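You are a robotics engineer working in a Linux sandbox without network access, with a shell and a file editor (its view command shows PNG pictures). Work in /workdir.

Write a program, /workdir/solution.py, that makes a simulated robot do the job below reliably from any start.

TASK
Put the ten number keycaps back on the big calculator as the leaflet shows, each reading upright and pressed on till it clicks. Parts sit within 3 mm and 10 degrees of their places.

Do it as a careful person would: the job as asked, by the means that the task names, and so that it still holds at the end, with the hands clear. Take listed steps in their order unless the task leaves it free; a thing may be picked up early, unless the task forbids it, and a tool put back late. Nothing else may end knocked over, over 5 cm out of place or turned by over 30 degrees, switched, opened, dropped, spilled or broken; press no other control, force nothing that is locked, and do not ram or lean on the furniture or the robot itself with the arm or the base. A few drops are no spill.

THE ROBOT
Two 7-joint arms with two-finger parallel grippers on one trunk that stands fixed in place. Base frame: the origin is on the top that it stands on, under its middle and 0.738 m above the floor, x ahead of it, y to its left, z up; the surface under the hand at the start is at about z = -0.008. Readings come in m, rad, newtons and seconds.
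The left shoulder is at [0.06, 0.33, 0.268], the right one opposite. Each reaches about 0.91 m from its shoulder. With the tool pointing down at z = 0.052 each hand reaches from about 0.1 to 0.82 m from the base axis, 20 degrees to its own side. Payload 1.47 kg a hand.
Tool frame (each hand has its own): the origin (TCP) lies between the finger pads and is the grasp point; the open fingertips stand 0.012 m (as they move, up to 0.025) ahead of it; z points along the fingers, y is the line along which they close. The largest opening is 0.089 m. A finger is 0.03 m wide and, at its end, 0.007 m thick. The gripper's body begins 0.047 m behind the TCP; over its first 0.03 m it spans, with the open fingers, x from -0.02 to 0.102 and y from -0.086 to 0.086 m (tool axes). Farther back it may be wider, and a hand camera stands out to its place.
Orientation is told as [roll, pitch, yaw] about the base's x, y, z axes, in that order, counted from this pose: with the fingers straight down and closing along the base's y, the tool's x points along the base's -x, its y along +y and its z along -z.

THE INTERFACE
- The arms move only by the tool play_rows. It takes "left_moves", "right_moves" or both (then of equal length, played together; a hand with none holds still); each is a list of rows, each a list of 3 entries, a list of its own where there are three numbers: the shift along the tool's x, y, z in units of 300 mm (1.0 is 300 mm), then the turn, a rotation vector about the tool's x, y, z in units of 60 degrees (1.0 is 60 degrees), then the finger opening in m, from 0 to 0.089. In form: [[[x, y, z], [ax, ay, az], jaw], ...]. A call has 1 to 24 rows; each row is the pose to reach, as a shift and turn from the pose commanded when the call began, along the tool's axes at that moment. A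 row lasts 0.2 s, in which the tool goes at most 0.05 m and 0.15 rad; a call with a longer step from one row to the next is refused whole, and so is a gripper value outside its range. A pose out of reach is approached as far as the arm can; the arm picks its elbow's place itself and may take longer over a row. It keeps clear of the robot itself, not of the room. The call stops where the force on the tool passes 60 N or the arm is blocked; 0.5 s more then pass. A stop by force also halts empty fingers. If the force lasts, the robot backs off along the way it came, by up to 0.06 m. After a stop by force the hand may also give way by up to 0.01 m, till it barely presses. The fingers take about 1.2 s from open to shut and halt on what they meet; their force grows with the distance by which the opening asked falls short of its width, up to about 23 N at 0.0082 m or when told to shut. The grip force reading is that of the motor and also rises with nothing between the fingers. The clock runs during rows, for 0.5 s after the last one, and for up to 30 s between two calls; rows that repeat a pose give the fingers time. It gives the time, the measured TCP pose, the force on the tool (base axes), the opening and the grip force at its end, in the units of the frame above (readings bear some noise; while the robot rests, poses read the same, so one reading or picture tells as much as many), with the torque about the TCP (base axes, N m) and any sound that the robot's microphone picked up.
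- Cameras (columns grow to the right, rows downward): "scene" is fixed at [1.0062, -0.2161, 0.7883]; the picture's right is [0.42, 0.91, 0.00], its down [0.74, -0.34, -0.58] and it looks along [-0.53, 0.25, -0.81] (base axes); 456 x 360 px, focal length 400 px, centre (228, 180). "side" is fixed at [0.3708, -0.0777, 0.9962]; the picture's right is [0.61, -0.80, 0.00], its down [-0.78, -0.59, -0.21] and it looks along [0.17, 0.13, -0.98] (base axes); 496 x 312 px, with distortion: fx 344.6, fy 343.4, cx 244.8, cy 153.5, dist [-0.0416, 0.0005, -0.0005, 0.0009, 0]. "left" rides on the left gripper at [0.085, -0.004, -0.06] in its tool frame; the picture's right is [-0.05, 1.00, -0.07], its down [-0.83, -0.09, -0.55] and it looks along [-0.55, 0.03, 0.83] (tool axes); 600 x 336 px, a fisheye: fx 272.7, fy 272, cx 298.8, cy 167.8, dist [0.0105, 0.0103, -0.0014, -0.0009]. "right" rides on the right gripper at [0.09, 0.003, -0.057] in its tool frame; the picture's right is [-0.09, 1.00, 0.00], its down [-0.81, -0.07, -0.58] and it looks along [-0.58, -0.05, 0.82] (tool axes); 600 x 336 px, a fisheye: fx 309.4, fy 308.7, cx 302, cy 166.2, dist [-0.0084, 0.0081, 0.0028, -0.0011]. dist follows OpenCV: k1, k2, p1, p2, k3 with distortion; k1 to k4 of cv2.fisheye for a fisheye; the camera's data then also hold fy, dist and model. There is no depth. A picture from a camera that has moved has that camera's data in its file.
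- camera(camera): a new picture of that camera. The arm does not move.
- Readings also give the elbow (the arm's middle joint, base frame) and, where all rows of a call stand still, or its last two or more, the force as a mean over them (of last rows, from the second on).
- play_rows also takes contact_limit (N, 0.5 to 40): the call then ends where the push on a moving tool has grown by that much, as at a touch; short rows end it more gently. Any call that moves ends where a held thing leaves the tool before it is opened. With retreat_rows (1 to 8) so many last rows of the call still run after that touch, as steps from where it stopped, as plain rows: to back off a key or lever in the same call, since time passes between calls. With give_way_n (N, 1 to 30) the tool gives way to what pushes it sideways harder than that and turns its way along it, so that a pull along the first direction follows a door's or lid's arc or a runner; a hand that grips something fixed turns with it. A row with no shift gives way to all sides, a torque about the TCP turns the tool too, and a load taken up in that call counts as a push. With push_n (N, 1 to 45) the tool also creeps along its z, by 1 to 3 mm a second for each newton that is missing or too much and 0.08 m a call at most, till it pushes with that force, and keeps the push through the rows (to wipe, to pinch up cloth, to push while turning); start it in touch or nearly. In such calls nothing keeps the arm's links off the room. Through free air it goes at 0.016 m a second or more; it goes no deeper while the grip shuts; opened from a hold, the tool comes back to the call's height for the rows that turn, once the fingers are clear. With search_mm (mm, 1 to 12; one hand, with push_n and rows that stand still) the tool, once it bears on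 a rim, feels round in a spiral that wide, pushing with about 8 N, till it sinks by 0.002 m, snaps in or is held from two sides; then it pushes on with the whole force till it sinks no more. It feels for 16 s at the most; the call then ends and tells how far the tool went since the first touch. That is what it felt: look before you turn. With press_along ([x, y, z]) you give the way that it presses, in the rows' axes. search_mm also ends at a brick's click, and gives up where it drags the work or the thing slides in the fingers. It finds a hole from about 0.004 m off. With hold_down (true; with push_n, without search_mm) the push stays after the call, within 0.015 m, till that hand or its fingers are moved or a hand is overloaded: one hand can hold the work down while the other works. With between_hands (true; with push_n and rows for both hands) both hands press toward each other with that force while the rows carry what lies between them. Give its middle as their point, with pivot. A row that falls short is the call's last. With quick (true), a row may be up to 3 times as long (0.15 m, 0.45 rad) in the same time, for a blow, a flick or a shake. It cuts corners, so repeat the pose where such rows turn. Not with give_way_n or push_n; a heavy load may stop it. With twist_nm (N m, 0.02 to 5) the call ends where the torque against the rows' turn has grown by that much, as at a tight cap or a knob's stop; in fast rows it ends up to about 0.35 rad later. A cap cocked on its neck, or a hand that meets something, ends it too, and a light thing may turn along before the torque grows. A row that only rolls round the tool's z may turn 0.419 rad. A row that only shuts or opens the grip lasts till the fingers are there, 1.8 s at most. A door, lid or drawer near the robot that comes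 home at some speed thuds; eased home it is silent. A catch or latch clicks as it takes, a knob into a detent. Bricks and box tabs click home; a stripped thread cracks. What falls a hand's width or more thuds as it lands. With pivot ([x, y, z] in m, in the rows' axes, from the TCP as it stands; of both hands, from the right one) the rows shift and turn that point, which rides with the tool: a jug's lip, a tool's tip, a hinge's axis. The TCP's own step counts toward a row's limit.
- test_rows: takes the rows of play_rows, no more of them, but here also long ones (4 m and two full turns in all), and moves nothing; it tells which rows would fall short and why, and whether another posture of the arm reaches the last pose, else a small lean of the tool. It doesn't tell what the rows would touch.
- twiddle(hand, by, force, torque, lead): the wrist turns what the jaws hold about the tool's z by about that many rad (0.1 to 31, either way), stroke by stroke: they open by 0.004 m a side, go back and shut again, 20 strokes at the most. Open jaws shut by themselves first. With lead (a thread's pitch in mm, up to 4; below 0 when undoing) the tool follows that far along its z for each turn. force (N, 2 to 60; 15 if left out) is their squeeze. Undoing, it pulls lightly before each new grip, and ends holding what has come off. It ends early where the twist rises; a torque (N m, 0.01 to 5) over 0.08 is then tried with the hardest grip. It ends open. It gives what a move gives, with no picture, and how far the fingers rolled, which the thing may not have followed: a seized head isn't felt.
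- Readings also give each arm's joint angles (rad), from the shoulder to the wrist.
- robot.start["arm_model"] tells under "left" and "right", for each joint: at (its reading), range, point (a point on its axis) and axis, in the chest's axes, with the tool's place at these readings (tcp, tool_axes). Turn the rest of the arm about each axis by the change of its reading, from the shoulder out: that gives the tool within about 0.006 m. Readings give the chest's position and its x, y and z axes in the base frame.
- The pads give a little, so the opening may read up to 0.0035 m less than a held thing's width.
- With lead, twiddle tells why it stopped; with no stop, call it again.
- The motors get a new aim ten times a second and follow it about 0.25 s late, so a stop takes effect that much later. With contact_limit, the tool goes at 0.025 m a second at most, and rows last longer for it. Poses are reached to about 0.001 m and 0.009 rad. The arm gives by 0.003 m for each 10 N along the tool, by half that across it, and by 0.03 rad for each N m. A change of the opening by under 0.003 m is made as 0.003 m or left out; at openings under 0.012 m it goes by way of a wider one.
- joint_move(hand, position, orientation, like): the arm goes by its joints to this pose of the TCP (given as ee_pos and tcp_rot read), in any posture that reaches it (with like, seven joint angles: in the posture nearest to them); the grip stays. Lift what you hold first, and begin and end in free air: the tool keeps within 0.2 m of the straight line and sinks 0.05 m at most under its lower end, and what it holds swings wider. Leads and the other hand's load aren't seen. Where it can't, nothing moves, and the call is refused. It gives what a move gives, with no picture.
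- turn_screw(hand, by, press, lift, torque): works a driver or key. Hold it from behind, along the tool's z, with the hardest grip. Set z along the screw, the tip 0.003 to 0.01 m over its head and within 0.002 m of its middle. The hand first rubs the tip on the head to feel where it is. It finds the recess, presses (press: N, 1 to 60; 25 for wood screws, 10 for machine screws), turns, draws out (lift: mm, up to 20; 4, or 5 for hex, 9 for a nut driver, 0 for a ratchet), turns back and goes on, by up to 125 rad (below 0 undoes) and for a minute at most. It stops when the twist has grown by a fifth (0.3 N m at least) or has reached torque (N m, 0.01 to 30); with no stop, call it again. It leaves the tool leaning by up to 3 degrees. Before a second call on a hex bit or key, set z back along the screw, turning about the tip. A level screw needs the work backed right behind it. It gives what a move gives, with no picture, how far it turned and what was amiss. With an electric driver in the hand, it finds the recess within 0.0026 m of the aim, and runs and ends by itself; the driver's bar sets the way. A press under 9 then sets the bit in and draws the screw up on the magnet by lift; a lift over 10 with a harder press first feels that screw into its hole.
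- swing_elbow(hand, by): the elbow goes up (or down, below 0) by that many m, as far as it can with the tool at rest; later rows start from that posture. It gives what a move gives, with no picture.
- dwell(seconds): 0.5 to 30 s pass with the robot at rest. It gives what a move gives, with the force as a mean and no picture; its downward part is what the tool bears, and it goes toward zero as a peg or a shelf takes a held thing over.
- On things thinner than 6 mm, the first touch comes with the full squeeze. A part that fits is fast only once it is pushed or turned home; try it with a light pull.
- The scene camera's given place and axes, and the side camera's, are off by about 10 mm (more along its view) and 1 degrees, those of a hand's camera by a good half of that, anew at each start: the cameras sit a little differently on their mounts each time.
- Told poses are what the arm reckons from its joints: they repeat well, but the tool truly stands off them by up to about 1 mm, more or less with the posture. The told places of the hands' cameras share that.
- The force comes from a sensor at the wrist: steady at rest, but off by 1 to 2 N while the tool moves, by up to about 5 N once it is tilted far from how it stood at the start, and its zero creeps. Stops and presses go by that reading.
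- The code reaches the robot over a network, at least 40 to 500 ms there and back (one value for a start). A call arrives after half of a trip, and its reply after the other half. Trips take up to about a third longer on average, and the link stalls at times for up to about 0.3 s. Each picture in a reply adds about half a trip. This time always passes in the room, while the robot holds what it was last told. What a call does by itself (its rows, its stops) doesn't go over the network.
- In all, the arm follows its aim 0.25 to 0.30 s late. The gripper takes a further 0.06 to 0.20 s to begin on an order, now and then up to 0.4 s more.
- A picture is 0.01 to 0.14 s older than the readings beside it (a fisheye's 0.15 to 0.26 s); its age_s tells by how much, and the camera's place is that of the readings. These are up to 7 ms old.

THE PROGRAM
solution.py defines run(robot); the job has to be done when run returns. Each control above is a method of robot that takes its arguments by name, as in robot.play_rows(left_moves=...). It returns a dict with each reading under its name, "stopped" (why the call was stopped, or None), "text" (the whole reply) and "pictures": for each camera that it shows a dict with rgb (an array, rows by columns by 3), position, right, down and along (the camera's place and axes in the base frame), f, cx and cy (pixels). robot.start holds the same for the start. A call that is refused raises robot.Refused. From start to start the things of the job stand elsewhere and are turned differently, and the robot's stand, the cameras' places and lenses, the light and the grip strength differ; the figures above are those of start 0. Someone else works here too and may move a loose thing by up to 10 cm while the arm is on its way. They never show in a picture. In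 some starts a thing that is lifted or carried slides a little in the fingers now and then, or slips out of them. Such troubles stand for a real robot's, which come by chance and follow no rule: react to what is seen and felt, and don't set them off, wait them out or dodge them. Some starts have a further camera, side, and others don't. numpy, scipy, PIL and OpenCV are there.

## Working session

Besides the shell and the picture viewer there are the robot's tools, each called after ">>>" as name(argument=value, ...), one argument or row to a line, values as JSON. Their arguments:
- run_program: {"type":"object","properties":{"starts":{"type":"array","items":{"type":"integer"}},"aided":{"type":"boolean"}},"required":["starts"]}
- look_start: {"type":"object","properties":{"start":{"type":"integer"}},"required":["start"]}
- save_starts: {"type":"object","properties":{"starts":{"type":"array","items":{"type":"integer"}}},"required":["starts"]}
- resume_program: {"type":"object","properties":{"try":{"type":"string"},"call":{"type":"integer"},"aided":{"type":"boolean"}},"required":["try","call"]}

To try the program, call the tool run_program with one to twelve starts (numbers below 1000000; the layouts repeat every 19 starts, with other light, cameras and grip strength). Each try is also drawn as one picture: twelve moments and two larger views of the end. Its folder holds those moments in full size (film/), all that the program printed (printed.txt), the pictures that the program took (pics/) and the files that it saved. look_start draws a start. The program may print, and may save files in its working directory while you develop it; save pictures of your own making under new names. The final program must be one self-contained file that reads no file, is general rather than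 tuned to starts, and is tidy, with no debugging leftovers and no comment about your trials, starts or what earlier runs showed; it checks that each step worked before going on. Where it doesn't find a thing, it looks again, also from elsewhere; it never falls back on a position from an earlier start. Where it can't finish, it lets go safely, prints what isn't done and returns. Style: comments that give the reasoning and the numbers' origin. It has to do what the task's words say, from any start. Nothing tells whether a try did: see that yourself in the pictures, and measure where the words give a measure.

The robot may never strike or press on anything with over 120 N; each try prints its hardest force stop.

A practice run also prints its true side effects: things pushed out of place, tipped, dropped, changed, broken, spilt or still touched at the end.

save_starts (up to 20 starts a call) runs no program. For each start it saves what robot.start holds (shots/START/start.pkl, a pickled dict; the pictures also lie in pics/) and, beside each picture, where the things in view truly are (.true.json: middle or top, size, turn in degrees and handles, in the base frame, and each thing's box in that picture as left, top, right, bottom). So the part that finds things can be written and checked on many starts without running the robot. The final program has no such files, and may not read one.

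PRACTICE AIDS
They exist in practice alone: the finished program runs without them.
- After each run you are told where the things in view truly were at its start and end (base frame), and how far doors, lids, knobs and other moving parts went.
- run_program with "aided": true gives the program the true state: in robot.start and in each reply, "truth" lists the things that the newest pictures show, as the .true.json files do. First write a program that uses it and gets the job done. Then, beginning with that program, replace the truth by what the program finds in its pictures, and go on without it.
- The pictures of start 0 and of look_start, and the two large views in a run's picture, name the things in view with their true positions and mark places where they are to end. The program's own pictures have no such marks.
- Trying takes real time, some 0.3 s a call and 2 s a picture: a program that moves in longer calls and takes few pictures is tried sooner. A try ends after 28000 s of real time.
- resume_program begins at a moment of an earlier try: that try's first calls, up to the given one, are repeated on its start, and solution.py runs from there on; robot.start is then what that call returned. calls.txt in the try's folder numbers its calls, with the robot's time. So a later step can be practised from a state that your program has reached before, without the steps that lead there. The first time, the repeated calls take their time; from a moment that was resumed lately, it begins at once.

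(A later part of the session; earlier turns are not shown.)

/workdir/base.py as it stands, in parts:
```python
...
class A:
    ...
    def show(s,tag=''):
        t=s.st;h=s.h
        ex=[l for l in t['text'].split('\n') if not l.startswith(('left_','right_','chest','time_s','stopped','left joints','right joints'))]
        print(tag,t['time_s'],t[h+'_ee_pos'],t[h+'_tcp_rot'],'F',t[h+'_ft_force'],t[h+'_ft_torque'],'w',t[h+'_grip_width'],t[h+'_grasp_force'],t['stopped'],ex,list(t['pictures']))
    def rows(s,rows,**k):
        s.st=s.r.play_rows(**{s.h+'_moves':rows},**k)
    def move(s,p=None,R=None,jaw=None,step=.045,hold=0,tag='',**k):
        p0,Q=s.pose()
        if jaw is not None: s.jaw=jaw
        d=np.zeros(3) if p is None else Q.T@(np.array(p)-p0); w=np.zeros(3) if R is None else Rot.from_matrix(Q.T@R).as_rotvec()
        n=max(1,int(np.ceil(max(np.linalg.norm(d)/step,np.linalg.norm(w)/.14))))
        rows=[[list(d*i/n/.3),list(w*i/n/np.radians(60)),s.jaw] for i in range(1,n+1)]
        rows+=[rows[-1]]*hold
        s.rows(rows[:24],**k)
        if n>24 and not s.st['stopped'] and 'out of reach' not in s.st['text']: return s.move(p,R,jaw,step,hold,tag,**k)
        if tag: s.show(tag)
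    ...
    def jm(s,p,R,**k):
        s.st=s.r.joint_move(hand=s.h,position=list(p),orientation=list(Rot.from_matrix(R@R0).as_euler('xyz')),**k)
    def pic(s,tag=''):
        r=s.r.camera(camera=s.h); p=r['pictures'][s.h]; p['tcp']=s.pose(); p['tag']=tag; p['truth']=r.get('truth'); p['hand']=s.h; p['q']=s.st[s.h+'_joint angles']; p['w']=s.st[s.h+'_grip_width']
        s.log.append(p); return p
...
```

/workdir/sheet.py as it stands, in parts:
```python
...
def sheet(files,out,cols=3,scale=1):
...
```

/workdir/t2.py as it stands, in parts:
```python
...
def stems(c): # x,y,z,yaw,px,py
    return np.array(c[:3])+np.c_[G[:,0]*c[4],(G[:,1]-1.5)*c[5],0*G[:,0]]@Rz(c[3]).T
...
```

View /workdir/v/a.png

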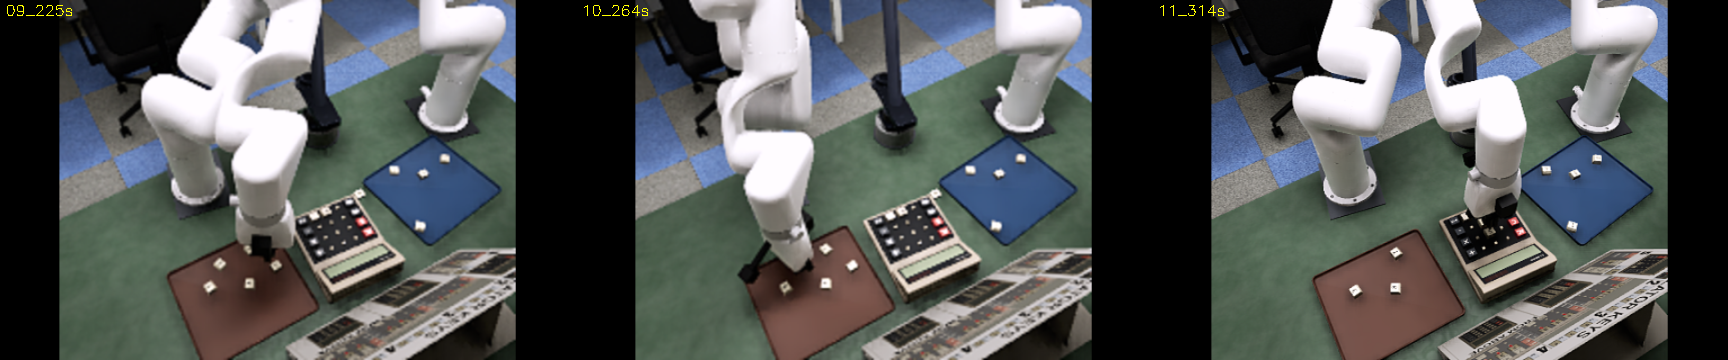

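```bash
cd /workdir
mkdir -p src; cat > src/a_head.py <<'E'
"""Put the ten number keycaps back on the calculator.

The hand cameras map the desk and are calibrated on the calculator's own keys.  Each cap's
digit and pose come from fitting its shape to close views.  In the leaflet's order each cap is
then taken, slid onto its stem, let go, and pressed with the shut fingertips until it clicks.
Caps that lie awkwardly are first moved or turned over.  Lengths are in m, poses are 4 x 4.
"""
import itertools

import cv2
import numpy as np
from scipy import ndimage
from scipy.optimize import least_squares
from scipy.spatial.transform import Rotation

# The leaflet's steps, in its order: digit -> (column, row), counted from the 5 to the right
# and toward the display.
PLACES = {9: (1, 1), 8: (0, 1), 7: (-1, 1), 6: (1, 0), 5: (0, 0), 4: (-1, 0),
          3: (1, -1), 2: (0, -1), 1: (-1, -1), 0: (-1, -2)}
FIXED_KEYS = [(c, r) for c in (-2, 2) for r in (1, 0, -1, -2)] + [(0, -2), (1, -2)]

# Part sizes, measured by camera and touch, for a calculator 171 mm wide.  Calculator and caps
# share one scale factor, which is found at run time from the spacing of the stems.
KEY_PITCH = np.array([0.0296, 0.0285])
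PLATE_TOP, STEM_TOP, KEY_TOP = 0.0202, 0.0277, 0.0342       # above the table
BODY_X, BODY_FRONT, BODY_BACK = 0.0855, -0.0777, 0.1283     # from the stem of the 5
CAP_HALF = np.array([0.01032, 0.0098, 0.0067])
SKIRT = 0.007               # the cap's sides are upright this far up, then they taper
SOCKET_DEPTH = 0.006        # from touching the stem to sitting loosely on it
CLICK_TRAVEL = 0.0012       # and from there to home
TRAY_RIM, TRAY_FLOOR = 0.046, 0.014                         # heights per length of the tray
LEAFLET_WIDTH, LEAFLET_HEIGHT, LEAFLET_SLOPE = 0.42, 0.324, np.radians(55)

UP = np.array([0.0, 0.0, 1.0])
FINGERS_DOWN = np.diag([-1.0, 1.0, -1.0])                   # the tool's axes at zero angles


class Failed(Exception):
    """A step did not work; the text says which."""


# ---------------------------------------------------------------- geometry

def turn(axis, angle):
    return Rotation.from_euler(axis, angle).as_matrix()


def pose(rotation=np.eye(3), position=(0, 0, 0)):
    T = np.eye(4)
    T[:3, :3], T[:3, 3] = rotation, position
    return T


def shifted(T, by):
    return pose(T[:3, :3], T[:3, 3] + by)


def nudged(T, step):
    """T after a shift (step[:3]) and a turn (step[3:]) in its own axes."""
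    return T @ pose(Rotation.from_rotvec(step[3:]).as_matrix(), step[:3])


def difference(T, to):
    """The step for which nudged(T, step) equals `to`."""
    D = np.linalg.inv(T) @ to
    return np.r_[D[:3, 3], Rotation.from_matrix(D[:3, :3]).as_rotvec()]


def apply(T, points):
    return np.asarray(points, float) @ T[:3, :3].T + T[:3, 3]


def yaw_of(T):
    return np.arctan2(T[1, 0], T[0, 0])


def unit(v):
    return v / np.linalg.norm(v, axis=-1, keepdims=True)


def wrapped(angle):
    return (angle + np.pi) % (2 * np.pi) - np.pi


def grid(*axes):
    return np.stack(np.meshgrid(*axes, indexing="ij"), -1).reshape(-1, len(axes)).astype(float)


def pointing_down(yaw, pitch=0.0):
    """Tool axes with level jaws; a positive pitch raises the camera's side of the hand."""
    return turn("z", yaw) @ turn("y", pitch) @ FINGERS_DOWN


def box(frame, low, high):
    """An obstacle: (base-to-box transform, half sizes)."""
    low, high = np.array(low, float), np.array(high, float)
    return np.linalg.inv(frame @ pose(position=(low + high) / 2)), (high - low) / 2


def clearance(points, boxes):
    """Least distance of each set of points (..., n, 3) from the boxes, negative inside."""
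    points = np.asarray(points, np.float32)
    least = np.full(points.shape[:-2], 1.0)
    for inverse, half in boxes:
        local = np.abs(points @ inverse[:3, :3].T.astype(np.float32) + inverse[:3, 3]) - half
        outside = np.maximum(np.maximum(local[..., 0], local[..., 1]), local[..., 2])
        least = np.minimum(least, outside.min(-1))
    return least


def placed(poses, points):
    """The points as they lie at each of the poses."""
    poses = np.asarray(poses)
    return points @ poses[:, :3, :3].transpose(0, 2, 1) + poses[:, None, :3, 3]


def tip_ahead(opening):
    """How far the fingertips stand ahead of the TCP (measured by touching the table)."""
    return np.interp(opening, [0, 0.018, 0.03, 0.04, 0.06, 0.089],
                     [0.0239, 0.025, 0.0247, 0.0238, 0.0207, 0.0119])


def finger_points(opening, side):
    """Outline of one finger in tool axes: 30 mm wide, 7 mm thick at its end, thicker above."""
    across, inner, tip = np.linspace(-0.015, 0.015, 7), opening / 2, tip_ahead(opening)
    profile = [(0, 0), (0.0037, 0), (0.0074, 0), (0.009, 0.01), (0.017, 0.02), (0, 0.06),
               (0.024, 0.06)]
    return np.array([(x, side * (inner + out), tip - up) for x in across for out, up in profile])


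# The gripper's body and the camera on its boom, in tool axes, with a few mm to spare.
BODY_POINTS = np.vstack([grid([-0.024, 0.024], np.linspace(-0.08, 0.08, 7), [-0.042]),
                         grid([0.07, 0.107], [-0.02, 0, 0.02], [-0.043, -0.08]),
                         grid([-0.07, 0.045], [-0.06, 0, 0.06], [-0.095, -0.16, -0.26])])


def hand_points(opening):
    return np.vstack([finger_points(opening, 1), finger_points(opening, -1), BODY_POINTS])


# ---------------------------------------------------------------- pictures

class View:
    """A picture with its camera.  A hand's views follow that hand's calibration."""

    def __init__(self, picture, arm=None):
        self.lens, self.arm = picture, arm
        self.rgb = np.asarray(picture["rgb"], np.float32)
        axes = np.array([picture["right"], picture["down"], picture["along"]]).T
        self.told = pose(Rotation.from_matrix(axes).as_matrix(), picture["position"])
        self.valid = np.ones(self.rgb.shape[:2], np.float32)
        if arm:
            self.tool = arm.tool
            for side in (1, -1):
                self.valid[self.outline(apply(self.tool, finger_points(arm.opening, side)))] = 0

    @property
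    def camera(self):
        return nudged(self.told, self.arm.camera_error) if self.arm else self.told

    def project(self, points):
        camera, lens = self.camera, self.lens
        x, y, z = np.moveaxis((np.asarray(points) - camera[:3, 3]) @ camera[:3, :3], -1, 0)
        k = lens.get("dist", np.zeros(5))
        if lens.get("model") == "fisheye":
            r = np.hypot(x, y) + 1e-12
            t = np.arctan2(r, z)
            gain = t * np.polyval([k[3], k[2], k[1], k[0], 1], np.minimum(t * t, 2.0)) / r
            u, v = x * gain, y * gain
        else:
            x, y = np.clip(np.array([x, y]) / np.maximum(z, 1e-3), -1.5, 1.5)
            r2 = x * x + y * y
            gain = np.polyval([k[4], k[1], k[0], 1], r2)
            u = x * gain + 2 * k[2] * x * y + k[3] * (r2 + 2 * x * x)
            v = y * gain + k[2] * (r2 + 2 * y * y) + 2 * k[3] * x * y
        return np.stack([lens["cx"] + lens["f"] * u,
                         lens["cy"] + lens.get("fy", lens["f"]) * v], -1)

    def outline(self, points):
        """Mask of the pixels that a convex body through these points covers."""
        mask = np.zeros(self.rgb.shape[:2], np.uint8)
        cv2.fillConvexPoly(mask, cv2.convexHull(np.int32(self.project(points).round())), 1)
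        return mask > 0

    def sample(self, points):
        """Colours at a 2-D array of points, and whether the picture shows each of them."""
        pixels = self.project(points)
        return read(self.rgb, pixels), read(self.valid, pixels, cv2.BORDER_CONSTANT) > 0.99


def read(image, pixels, border=cv2.BORDER_REPLICATE):
    return cv2.remap(image, np.float32(pixels), None, cv2.INTER_LINEAR, borderMode=border)


def plane(frame, xs, ys, z=0.0):
    """Points of a plane of the frame, indexed [y, x]."""
    x, y = np.meshgrid(xs, ys)
    return apply(frame, np.stack([x, y, np.full_like(x, z)], -1))


def steps(half, step):
    n = int(round(half / step))
    return np.arange(-n, n + 1) * step


def disc(diameter):
    return cv2.getStructuringElement(cv2.MORPH_ELLIPSE, (diameter, diameter))


def peak(scores):
    """The highest score and its (x, y) from the map's middle, to a fraction of a cell."""
    y, x = np.unravel_index(np.argmax(scores), scores.shape)
    at = np.array([x, y], float)
    if 0 < x < scores.shape[1] - 1 and 0 < y < scores.shape[0] - 1:
        for k, (a, b, c) in enumerate((scores[y, x - 1:x + 2], scores[y - 1:y + 2, x])):
            at[k] += (c - a) / (2 * (2 * b - a - c) + 1e-9)
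    return scores[y, x], at - (np.array(scores.shape[::-1]) - 1) / 2


E
cat > src/b_arm.py <<'E'
# ---------------------------------------------------------------- arms

class Link:
    """The robot, with its newest readings and the sounds heard so far."""

    def __init__(self, robot):
        self.robot, self.readings, self.heard = robot, dict(robot.start), []

    def call(self, control, **arguments):
        reply = getattr(self.robot, control)(**arguments)
        self.readings.update(reply)
        if reply.get("heard"):
            self.heard.append(str(reply["heard"]))
        return reply


class Arm:
    """Kinematics and basic moves of one arm."""

    def __init__(self, link, side):
        self.link, self.side = link, side
        self.mirror = 1 if side == "left" else -1
        start = link.robot.start
        model = start["arm_model"][side]
        chest = pose(np.array(start["chest axes"]).T, start["chest position"])
        self.zero, self.limits = np.array(model["at"]), np.array(model["range"])
        self.pivots = apply(chest, model["point"])
        self.axes = unit(np.array(model["axis"]) @ chest[:3, :3].T)
        self.zero_tool = chest @ pose(np.array(model["tool_axes"]).T, model["tcp"])
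        self.shoulder = self.pivots[0]
        self.jaw = self.opening
        self.camera_error = np.zeros(6)
        self.parked = False

    def reading(self, name):
        return np.array(self.link.readings[f"{self.side}_{name}"], float)

    @property
    def tool(self):
        return pose(turn("xyz", self.reading("tcp_rot")) @ FINGERS_DOWN, self.reading("ee_pos"))

    @property
    def opening(self):
        return float(self.reading("grip_width"))

    @property
    def joints(self):
        return self.reading("joint angles")

    @property
    def force(self):
        return self.reading("ft_force")

    def forward(self, q):
        """Tool poses, joint points and joint axes for rows of joint angles."""
        R, t = np.tile(np.eye(3), (len(q), 1, 1)), np.zeros((len(q), 3))
        points, axes = [], []
        for j in range(7):
            points.append(R @ self.pivots[j] + t)
            axes.append(R @ self.axes[j])
            R = R @ Rotation.from_rotvec(np.outer(q[:, j] - self.zero[j], self.axes[j])).as_matrix()
            t = points[-1] - R @ self.pivots[j]
        T = np.tile(np.eye(4), (len(q), 1, 1))
        T[:, :3, :3], T[:, :3, 3] = R, t
        return T @ self.zero_tool, np.stack(points, 1), np.stack(axes, 1)

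    def solve(self, poses, q):
        """Joint angles for the poses by damped least squares from q, and each one's cost:
        infinite if it misses, high near a joint's end or near the robot's own columns."""
        poses, q = np.asarray(poses), np.array(q, float)
        for _ in range(25):
            T, points, axes = self.forward(q)
            twist = poses[:, :3, :3] @ T[:, :3, :3].transpose(0, 2, 1)
            # A radian counts as much as 0.2 m, about the length of the hand.
            miss = np.c_[poses[:, :3, 3] - T[:, :3, 3],
                         0.2 * Rotation.from_matrix(twist).as_rotvec()]
            J = np.concatenate([np.cross(axes, T[:, None, :3, 3] - points), 0.2 * axes], 2)
            normal = J.transpose(0, 2, 1) @ J + 1e-4 * np.eye(6)
            step = (J @ np.linalg.solve(normal, miss[..., None]))[..., 0]
            q += step / np.maximum(1, np.abs(step).max(1, keepdims=True) / 0.4)
            q[:, :6] = np.clip(q[:, :6], self.limits[:6, 0] + 0.04, self.limits[:6, 1] - 0.04)
        q[:, 6] = wrapped(q[:, 6])
        room = np.minimum(q - self.limits[:, 0], self.limits[:, 1] - q)
        cost = (4 * np.maximum(0, 0.7 - room) ** 2).sum(1)
        cost += 100 * np.maximum(0, 0.03 - self.room_to_columns(T, points))
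        cost[(np.linalg.norm(miss, axis=1) > 0.001) | (room[:, 6] < 0.1)] = np.inf
        return q, cost

    def room_to_columns(self, T, points):
        """Rough gap between the arm and the middle pole or the two shoulder columns."""
        forearm = [points[:, 3] + f * (points[:, 5] - points[:, 3]) for f in np.linspace(0, 1, 5)]
        hand = np.concatenate([placed(T, BODY_POINTS), placed(T, np.zeros((1, 3)))], 1)[..., :2]
        limbs = np.stack(forearm + [points[:, 6]], 1)[..., :2]
        own, other = self.shoulder[:2], self.shoulder[:2] * [1, -1]

        def gap(parts, column):
            return np.linalg.norm(parts - column, axis=2).min(1)

        return np.min([gap(limbs, POLE) - 0.09, gap(limbs, other) - 0.11, gap(hand, POLE) - 0.035,
                       gap(hand, other) - 0.055, gap(hand, own) - 0.055], axis=0)

    def postures(self, poses):
        """For each pose, four postures and their costs: the elbow upright, leaning to either
        side, and with the wrist turned over, which reaches closer to the arm's own column."""
        poses = np.asarray(poses)
        out = poses[:, :3, 3] - 0.2 * poses[:, :3, 2] - self.shoulder
        facing = -self.mirror * np.arctan2(out[:, 1], out[:, 0])
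        kinds = np.array([[0, 0.2, 0, 2.0, 0, 0.9, 0], [-0.7, 0.4, 0.9, 2.0, 0, 0.9, 0],
                          [0.7, 0.4, -0.9, 2.0, 0, 0.9, 0], [0, 0.2, 0, 2.6, 2.4, -0.4, 0]])
        seeds = np.tile(kinds, (len(poses), 1))
        seeds[:, 0] += np.repeat(facing, len(kinds))
        goals = np.repeat(poses, len(kinds), 0)
        T, _, axes = self.forward(seeds)
        seeds[:, 6] = np.arctan2((np.cross(T[:, :3, 0], goals[:, :3, 0]) * axes[:, 6]).sum(1),
                                 (T[:, :3, 0] * goals[:, :3, 0]).sum(1))
        q, cost = self.solve(goals, seeds)
        return q.reshape(-1, len(kinds), 7), cost.reshape(-1, len(kinds)) + [0, 0.4, 0.4, 6]

    def jump(self, T, q):
        """Go to a pose by the joints.  False if the robot finds no way there."""
        angles = Rotation.from_matrix(T[:3, :3] @ FINGERS_DOWN).as_euler("xyz")
        try:
            self.link.call("joint_move", hand=self.side, position=T[:3, 3].tolist(),
                           orientation=angles.tolist(), like=list(map(float, q)))
        except self.link.robot.Refused:
            return False
        self.parked = False
        return self.is_at(T)

    def is_at(self, T):
        off = difference(self.tool, T)
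        return np.linalg.norm(off[:3]) < 0.004 and np.linalg.norm(off[3:]) < 0.04

    def rows(self, moves):
        """Arguments of play_rows or test_rows for steps in m and rad."""
        return {f"{self.side}_moves": [[(m[:3] / 0.3).tolist(), (m[3:] / (np.pi / 3)).tolist(),
                                        float(self.jaw)] for m in moves]}

    def can_follow(self, path):
        moves = [difference(self.tool, T) for T in path]
        return "fall short" not in self.link.robot.test_rows(**self.rows(moves))["text"]

    def follow(self, path, step=0.04, **options):
        """Move through the poses in straight rows.  True if nothing stopped the arm."""
        fine = [self.tool]
        for goal in path:
            start = fine[-1]
            whole = difference(start, goal)
            n = int(max(np.linalg.norm(whole[:3]) / step, np.linalg.norm(whole[3:]) / 0.13)) + 1
            fine += [nudged(start, whole * k / n) for k in range(1, n + 1)]
        # Twenty rows turn by less than half a turn, so their rotation vectors don't wrap.
        for k in range(0, len(fine) - 1, 20):
            moves = [difference(fine[k], T) for T in fine[k + 1:k + 21]]
            reply = self.link.call("play_rows", **self.rows(moves), **options)
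            if reply["stopped"] or "out of reach" in reply["text"]:
                return False
        return True

    def shift(self, by, **options):
        return self.follow([shifted(self.tool, by)], **options)

    def settle_at(self, T):
        """A move ends up to 1 mm off; repeat it until the reading is within half of that."""
        for _ in range(4):
            if not self.follow([T], contact_limit=6):
                return False
            if np.linalg.norm((self.tool - T)[:3, 3]) < 0.0005:
                break
        return True

    def touch(self, by, force=3.0):
        """Creep along `by` until the push has grown by `force`.  True if it met something."""
        self.shift(by, step=0.0015, contact_limit=force)
        return "force" in str(self.link.readings["stopped"])

    def set_jaw(self, opening):
        self.jaw = opening
        self.link.call("play_rows", **self.rows([np.zeros(6)] * 3))

    def look(self):
        # A fisheye picture is up to 0.26 s old, so the arm has to have been still that long.
        self.link.call("dwell", seconds=0.5)
        return View(self.link.robot.camera(camera=self.side)["pictures"][self.side], self)


E
cat > t6.py <<'E'
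from geo import *; from sheet import sheet
ims=[]
for s,c in ((2,'side'),(9,'side'),(17,'side'),(14,'scene')):
    d=pickle.load(open(f'shots/{s}/start.pkl','rb')); p=d['pictures'][c]
    im=cv2.resize(p['rgb'][...,::-1].copy(),None,fx=3,fy=3)
    for z in (0,.05,.1):
      for x in (-.05,0,.05,.1):
        u=project(p,[x,0,z])*3+1; cv2.circle(im,(int(u[0]),int(u[1])),3,[(0,0,255),(0,255,0),(0,255,255)][int(z*20)],-1)
    for z in (.2,.3,.4,.5):
        u=project(p,[0,0,z])*3+1; cv2.circle(im,(int(u[0]),int(u[1])),3,(255,255,0),-1)
    u=(project(p,[0,0,.12])*3).astype(int); im=cv2.copyMakeBorder(im,300,300,300,300,0)
    ims.append(im[u[1]+130:u[1]+470,u[0]+130:u[0]+470])
sheet(ims,'v/a.png',4)
E
python3 t6.py
```

```text
(no output)
```

View /workdir/v/a.png

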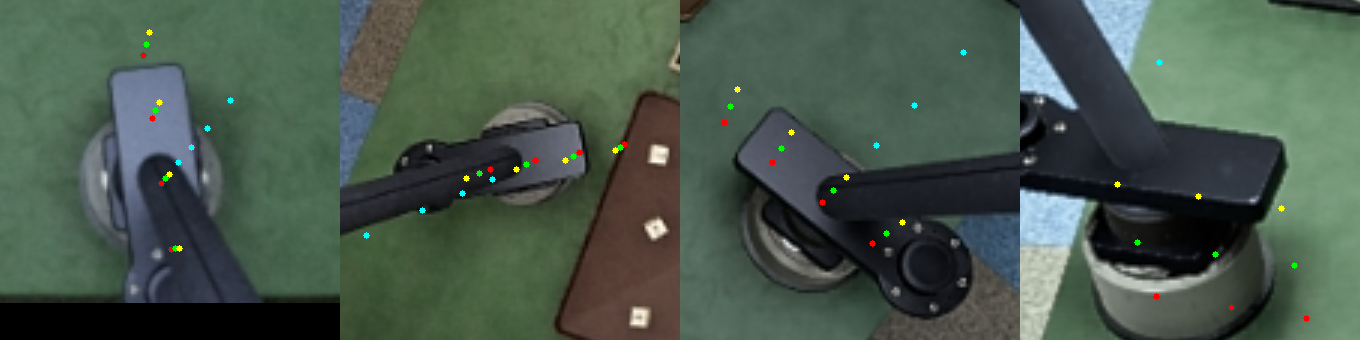

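```bash
cd /workdir && ls -la . src runs && cat src/a_head.py
```

```text
.:
total 88
drwxr-xr-x  8 agent agent 4096 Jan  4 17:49 .
drwxr-xr-x 22 root  root  4096 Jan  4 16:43 ..
-rw-r--r--  1 agent agent 2252 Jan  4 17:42 base.py
-rw-r--r--  1 agent agent 1202 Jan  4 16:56 geo.py
drwxr-xr-x  2 agent agent 4096 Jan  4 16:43 pics
drwxr-xr-x 12 agent agent 4096 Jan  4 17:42 runs
-rw-r--r--  1 agent agent  807 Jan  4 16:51 sheet.py
drwxr-xr-x 22 agent agent 4096 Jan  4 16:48 shots
-rw-r--r--  1 agent agent 5097 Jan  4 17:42 solution.py
drwxr-xr-x  2 agent agent 4096 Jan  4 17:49 src
drwxr-xr-x  3 agent agent 4096 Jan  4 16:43 start0
-rw-r--r--  1 agent agent 1248 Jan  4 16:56 t1.py
-rw-r--r--  1 agent agent 2636 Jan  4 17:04 t2.py
-rw-r--r--  1 agent agent  780 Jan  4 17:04 t3.py
-rw-r--r--  1 agent agent  490 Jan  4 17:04 t4.py
-rw-r--r--  1 agent agent  246 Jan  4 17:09 t5.py
-rw-r--r--  1 agent agent  705 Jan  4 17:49 t6.py
-rw-r--r--  1 agent agent  753 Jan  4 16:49 truth.py
drwxr-xr-x  2 agent agent 4096 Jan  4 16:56 v
-rw-r--r--  1 agent agent  224 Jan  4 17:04 x15.npy

runs:
total 48
drwxr-xr-x 12 agent agent 4096 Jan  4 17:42 .
drwxr-xr-x  8 agent agent 4096 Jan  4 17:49 ..
drwxr-xr-x  3 agent agent 4096 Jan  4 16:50 002_start15
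drwxr-xr-x  4 agent agent 4096 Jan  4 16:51 003_start2
drwxr-xr-x  4 agent agent 4096 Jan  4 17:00 004_start15
drwxr-xr-x  4 agent agent 4096 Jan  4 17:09 005_start15
drwxr-xr-x  4 agent agent 4096 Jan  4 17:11 006_start15
drwxr-xr-x  4 agent agent 4096 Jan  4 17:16 007_start15
drwxr-xr-x  4 agent agent 4096 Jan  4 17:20 008_start15
drwxr-xr-x  4 agent agent 4096 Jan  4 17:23 009_start15
drwxr-xr-x  4 agent agent 4096 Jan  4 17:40 010_start15
drwxr-xr-x  4 agent agent 4096 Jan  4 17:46 011_start15

src:
total 32
drwxr-xr-x 2 agent agent 4096 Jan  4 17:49 .
drwxr-xr-x 8 agent agent 4096 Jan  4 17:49 ..
-rw-r--r-- 1 agent agent 8639 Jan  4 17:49 a_head.py
-rw-r--r-- 1 agent agent 8581 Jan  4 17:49 b_arm.py
"""Put the ten number keycaps back on the calculator.

The hand cameras map the desk and are calibrated on the calculator's own keys.  Each cap's
digit and pose come from fitting its shape to close views.  In the leaflet's order each cap is
then taken, slid onto its stem, let go, and pressed with the shut fingertips until it clicks.
Caps that lie awkwardly are first moved or turned over.  Lengths are in m, poses are 4 x 4.
"""
import itertools

import cv2
import numpy as np
from scipy import ndimage
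from scipy.optimize import least_squares
from scipy.spatial.transform import Rotation

# The leaflet's steps, in its order: digit -> (column, row), counted from the 5 to the right
# and toward the display.
PLACES = {9: (1, 1), 8: (0, 1), 7: (-1, 1), 6: (1, 0), 5: (0, 0), 4: (-1, 0),
          3: (1, -1), 2: (0, -1), 1: (-1, -1), 0: (-1, -2)}
FIXED_KEYS = [(c, r) for c in (-2, 2) for r in (1, 0, -1, -2)] + [(0, -2), (1, -2)]

# Part sizes, measured by camera and touch, for a calculator 171 mm wide.  Calculator and caps
# share one scale factor, which is found at run time from the spacing of the stems.
KEY_PITCH = np.array([0.0296, 0.0285])
PLATE_TOP, STEM_TOP, KEY_TOP = 0.0202, 0.0277, 0.0342       # above the table
BODY_X, BODY_FRONT, BODY_BACK = 0.0855, -0.0777, 0.1283     # from the stem of the 5
CAP_HALF = np.array([0.01032, 0.0098, 0.0067])
SKIRT = 0.007               # the cap's sides are upright this far up, then they taper
SOCKET_DEPTH = 0.006        # from touching the stem to sitting loosely on it
CLICK_TRAVEL = 0.0012       # and from there to home
TRAY_RIM, TRAY_FLOOR = 0.046, 0.014                         # heights per length of the tray
LEAFLET_WIDTH, LEAFLET_HEIGHT, LEAFLET_SLOPE = 0.42, 0.324, np.radians(55)

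UP = np.array([0.0, 0.0, 1.0])
FINGERS_DOWN = np.diag([-1.0, 1.0, -1.0])                   # the tool's axes at zero angles


class Failed(Exception):
    """A step did not work; the text says which."""


# ---------------------------------------------------------------- geometry

def turn(axis, angle):
    return Rotation.from_euler(axis, angle).as_matrix()


def pose(rotation=np.eye(3), position=(0, 0, 0)):
    T = np.eye(4)
    T[:3, :3], T[:3, 3] = rotation, position
    return T


def shifted(T, by):
    return pose(T[:3, :3], T[:3, 3] + by)


def nudged(T, step):
    """T after a shift (step[:3]) and a turn (step[3:]) in its own axes."""
    return T @ pose(Rotation.from_rotvec(step[3:]).as_matrix(), step[:3])


def difference(T, to):
    """The step for which nudged(T, step) equals `to`."""
    D = np.linalg.inv(T) @ to
    return np.r_[D[:3, 3], Rotation.from_matrix(D[:3, :3]).as_rotvec()]


def apply(T, points):
    return np.asarray(points, float) @ T[:3, :3].T + T[:3, 3]


def yaw_of(T):
    return np.arctan2(T[1, 0], T[0, 0])


def unit(v):
    return v / np.linalg.norm(v, axis=-1, keepdims=True)


def wrapped(angle):
    return (angle + np.pi) % (2 * np.pi) - np.pi


def grid(*axes):
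    return np.stack(np.meshgrid(*axes, indexing="ij"), -1).reshape(-1, len(axes)).astype(float)


def pointing_down(yaw, pitch=0.0):
    """Tool axes with level jaws; a positive pitch raises the camera's side of the hand."""
    return turn("z", yaw) @ turn("y", pitch) @ FINGERS_DOWN


def box(frame, low, high):
    """An obstacle: (base-to-box transform, half sizes)."""
    low, high = np.array(low, float), np.array(high, float)
    return np.linalg.inv(frame @ pose(position=(low + high) / 2)), (high - low) / 2


def clearance(points, boxes):
    """Least distance of each set of points (..., n, 3) from the boxes, negative inside."""
    points = np.asarray(points, np.float32)
    least = np.full(points.shape[:-2], 1.0)
    for inverse, half in boxes:
        local = np.abs(points @ inverse[:3, :3].T.astype(np.float32) + inverse[:3, 3]) - half
        outside = np.maximum(np.maximum(local[..., 0], local[..., 1]), local[..., 2])
        least = np.minimum(least, outside.min(-1))
    return least


def placed(poses, points):
    """The points as they lie at each of the poses."""
    poses = np.asarray(poses)
    return points @ poses[:, :3, :3].transpose(0, 2, 1) + poses[:, None, :3, 3]


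def tip_ahead(opening):
    """How far the fingertips stand ahead of the TCP (measured by touching the table)."""
    return np.interp(opening, [0, 0.018, 0.03, 0.04, 0.06, 0.089],
                     [0.0239, 0.025, 0.0247, 0.0238, 0.0207, 0.0119])


def finger_points(opening, side):
    """Outline of one finger in tool axes: 30 mm wide, 7 mm thick at its end, thicker above."""
    across, inner, tip = np.linspace(-0.015, 0.015, 7), opening / 2, tip_ahead(opening)
    profile = [(0, 0), (0.0037, 0), (0.0074, 0), (0.009, 0.01), (0.017, 0.02), (0, 0.06),
               (0.024, 0.06)]
    return np.array([(x, side * (inner + out), tip - up) for x in across for out, up in profile])


# The gripper's body and the camera on its boom, in tool axes, with a few mm to spare.
BODY_POINTS = np.vstack([grid([-0.024, 0.024], np.linspace(-0.08, 0.08, 7), [-0.042]),
                         grid([0.07, 0.107], [-0.02, 0, 0.02], [-0.043, -0.08]),
                         grid([-0.07, 0.045], [-0.06, 0, 0.06], [-0.095, -0.16, -0.26])])


def hand_points(opening):
    return np.vstack([finger_points(opening, 1), finger_points(opening, -1), BODY_POINTS])


# ---------------------------------------------------------------- pictures

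class View:
    """A picture with its camera.  A hand's views follow that hand's calibration."""

    def __init__(self, picture, arm=None):
        self.lens, self.arm = picture, arm
        self.rgb = np.asarray(picture["rgb"], np.float32)
        axes = np.array([picture["right"], picture["down"], picture["along"]]).T
        self.told = pose(Rotation.from_matrix(axes).as_matrix(), picture["position"])
        self.valid = np.ones(self.rgb.shape[:2], np.float32)
        if arm:
            self.tool = arm.tool
            for side in (1, -1):
                self.valid[self.outline(apply(self.tool, finger_points(arm.opening, side)))] = 0

    @property
    def camera(self):
        return nudged(self.told, self.arm.camera_error) if self.arm else self.told

    def project(self, points):
        camera, lens = self.camera, self.lens
        x, y, z = np.moveaxis((np.asarray(points) - camera[:3, 3]) @ camera[:3, :3], -1, 0)
        k = lens.get("dist", np.zeros(5))
        if lens.get("model") == "fisheye":
            r = np.hypot(x, y) + 1e-12
            t = np.arctan2(r, z)
            gain = t * np.polyval([k[3], k[2], k[1], k[0], 1], np.minimum(t * t, 2.0)) / r
            u, v = x * gain, y * gain
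        else:
            x, y = np.clip(np.array([x, y]) / np.maximum(z, 1e-3), -1.5, 1.5)
            r2 = x * x + y * y
            gain = np.polyval([k[4], k[1], k[0], 1], r2)
            u = x * gain + 2 * k[2] * x * y + k[3] * (r2 + 2 * x * x)
            v = y * gain + k[2] * (r2 + 2 * y * y) + 2 * k[3] * x * y
        return np.stack([lens["cx"] + lens["f"] * u,
                         lens["cy"] + lens.get("fy", lens["f"]) * v], -1)

    def outline(self, points):
        """Mask of the pixels that a convex body through these points covers."""
        mask = np.zeros(self.rgb.shape[:2], np.uint8)
        cv2.fillConvexPoly(mask, cv2.convexHull(np.int32(self.project(points).round())), 1)
        return mask > 0

    def sample(self, points):
        """Colours at a 2-D array of points, and whether the picture shows each of them."""
        pixels = self.project(points)
        return read(self.rgb, pixels), read(self.valid, pixels, cv2.BORDER_CONSTANT) > 0.99


def read(image, pixels, border=cv2.BORDER_REPLICATE):
    return cv2.remap(image, np.float32(pixels), None, cv2.INTER_LINEAR, borderMode=border)


def plane(frame, xs, ys, z=0.0):
    """Points of a plane of the frame, indexed [y, x]."""
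    x, y = np.meshgrid(xs, ys)
    return apply(frame, np.stack([x, y, np.full_like(x, z)], -1))


def steps(half, step):
    n = int(round(half / step))
    return np.arange(-n, n + 1) * step


def disc(diameter):
    return cv2.getStructuringElement(cv2.MORPH_ELLIPSE, (diameter, diameter))


def peak(scores):
    """The highest score and its (x, y) from the map's middle, to a fraction of a cell."""
    y, x = np.unravel_index(np.argmax(scores), scores.shape)
    at = np.array([x, y], float)
    if 0 < x < scores.shape[1] - 1 and 0 < y < scores.shape[0] - 1:
        for k, (a, b, c) in enumerate((scores[y, x - 1:x + 2], scores[y - 1:y + 2, x])):
            at[k] += (c - a) / (2 * (2 * b - a - c) + 1e-9)
    return scores[y, x], at - (np.array(scores.shape[::-1]) - 1) / 2
```

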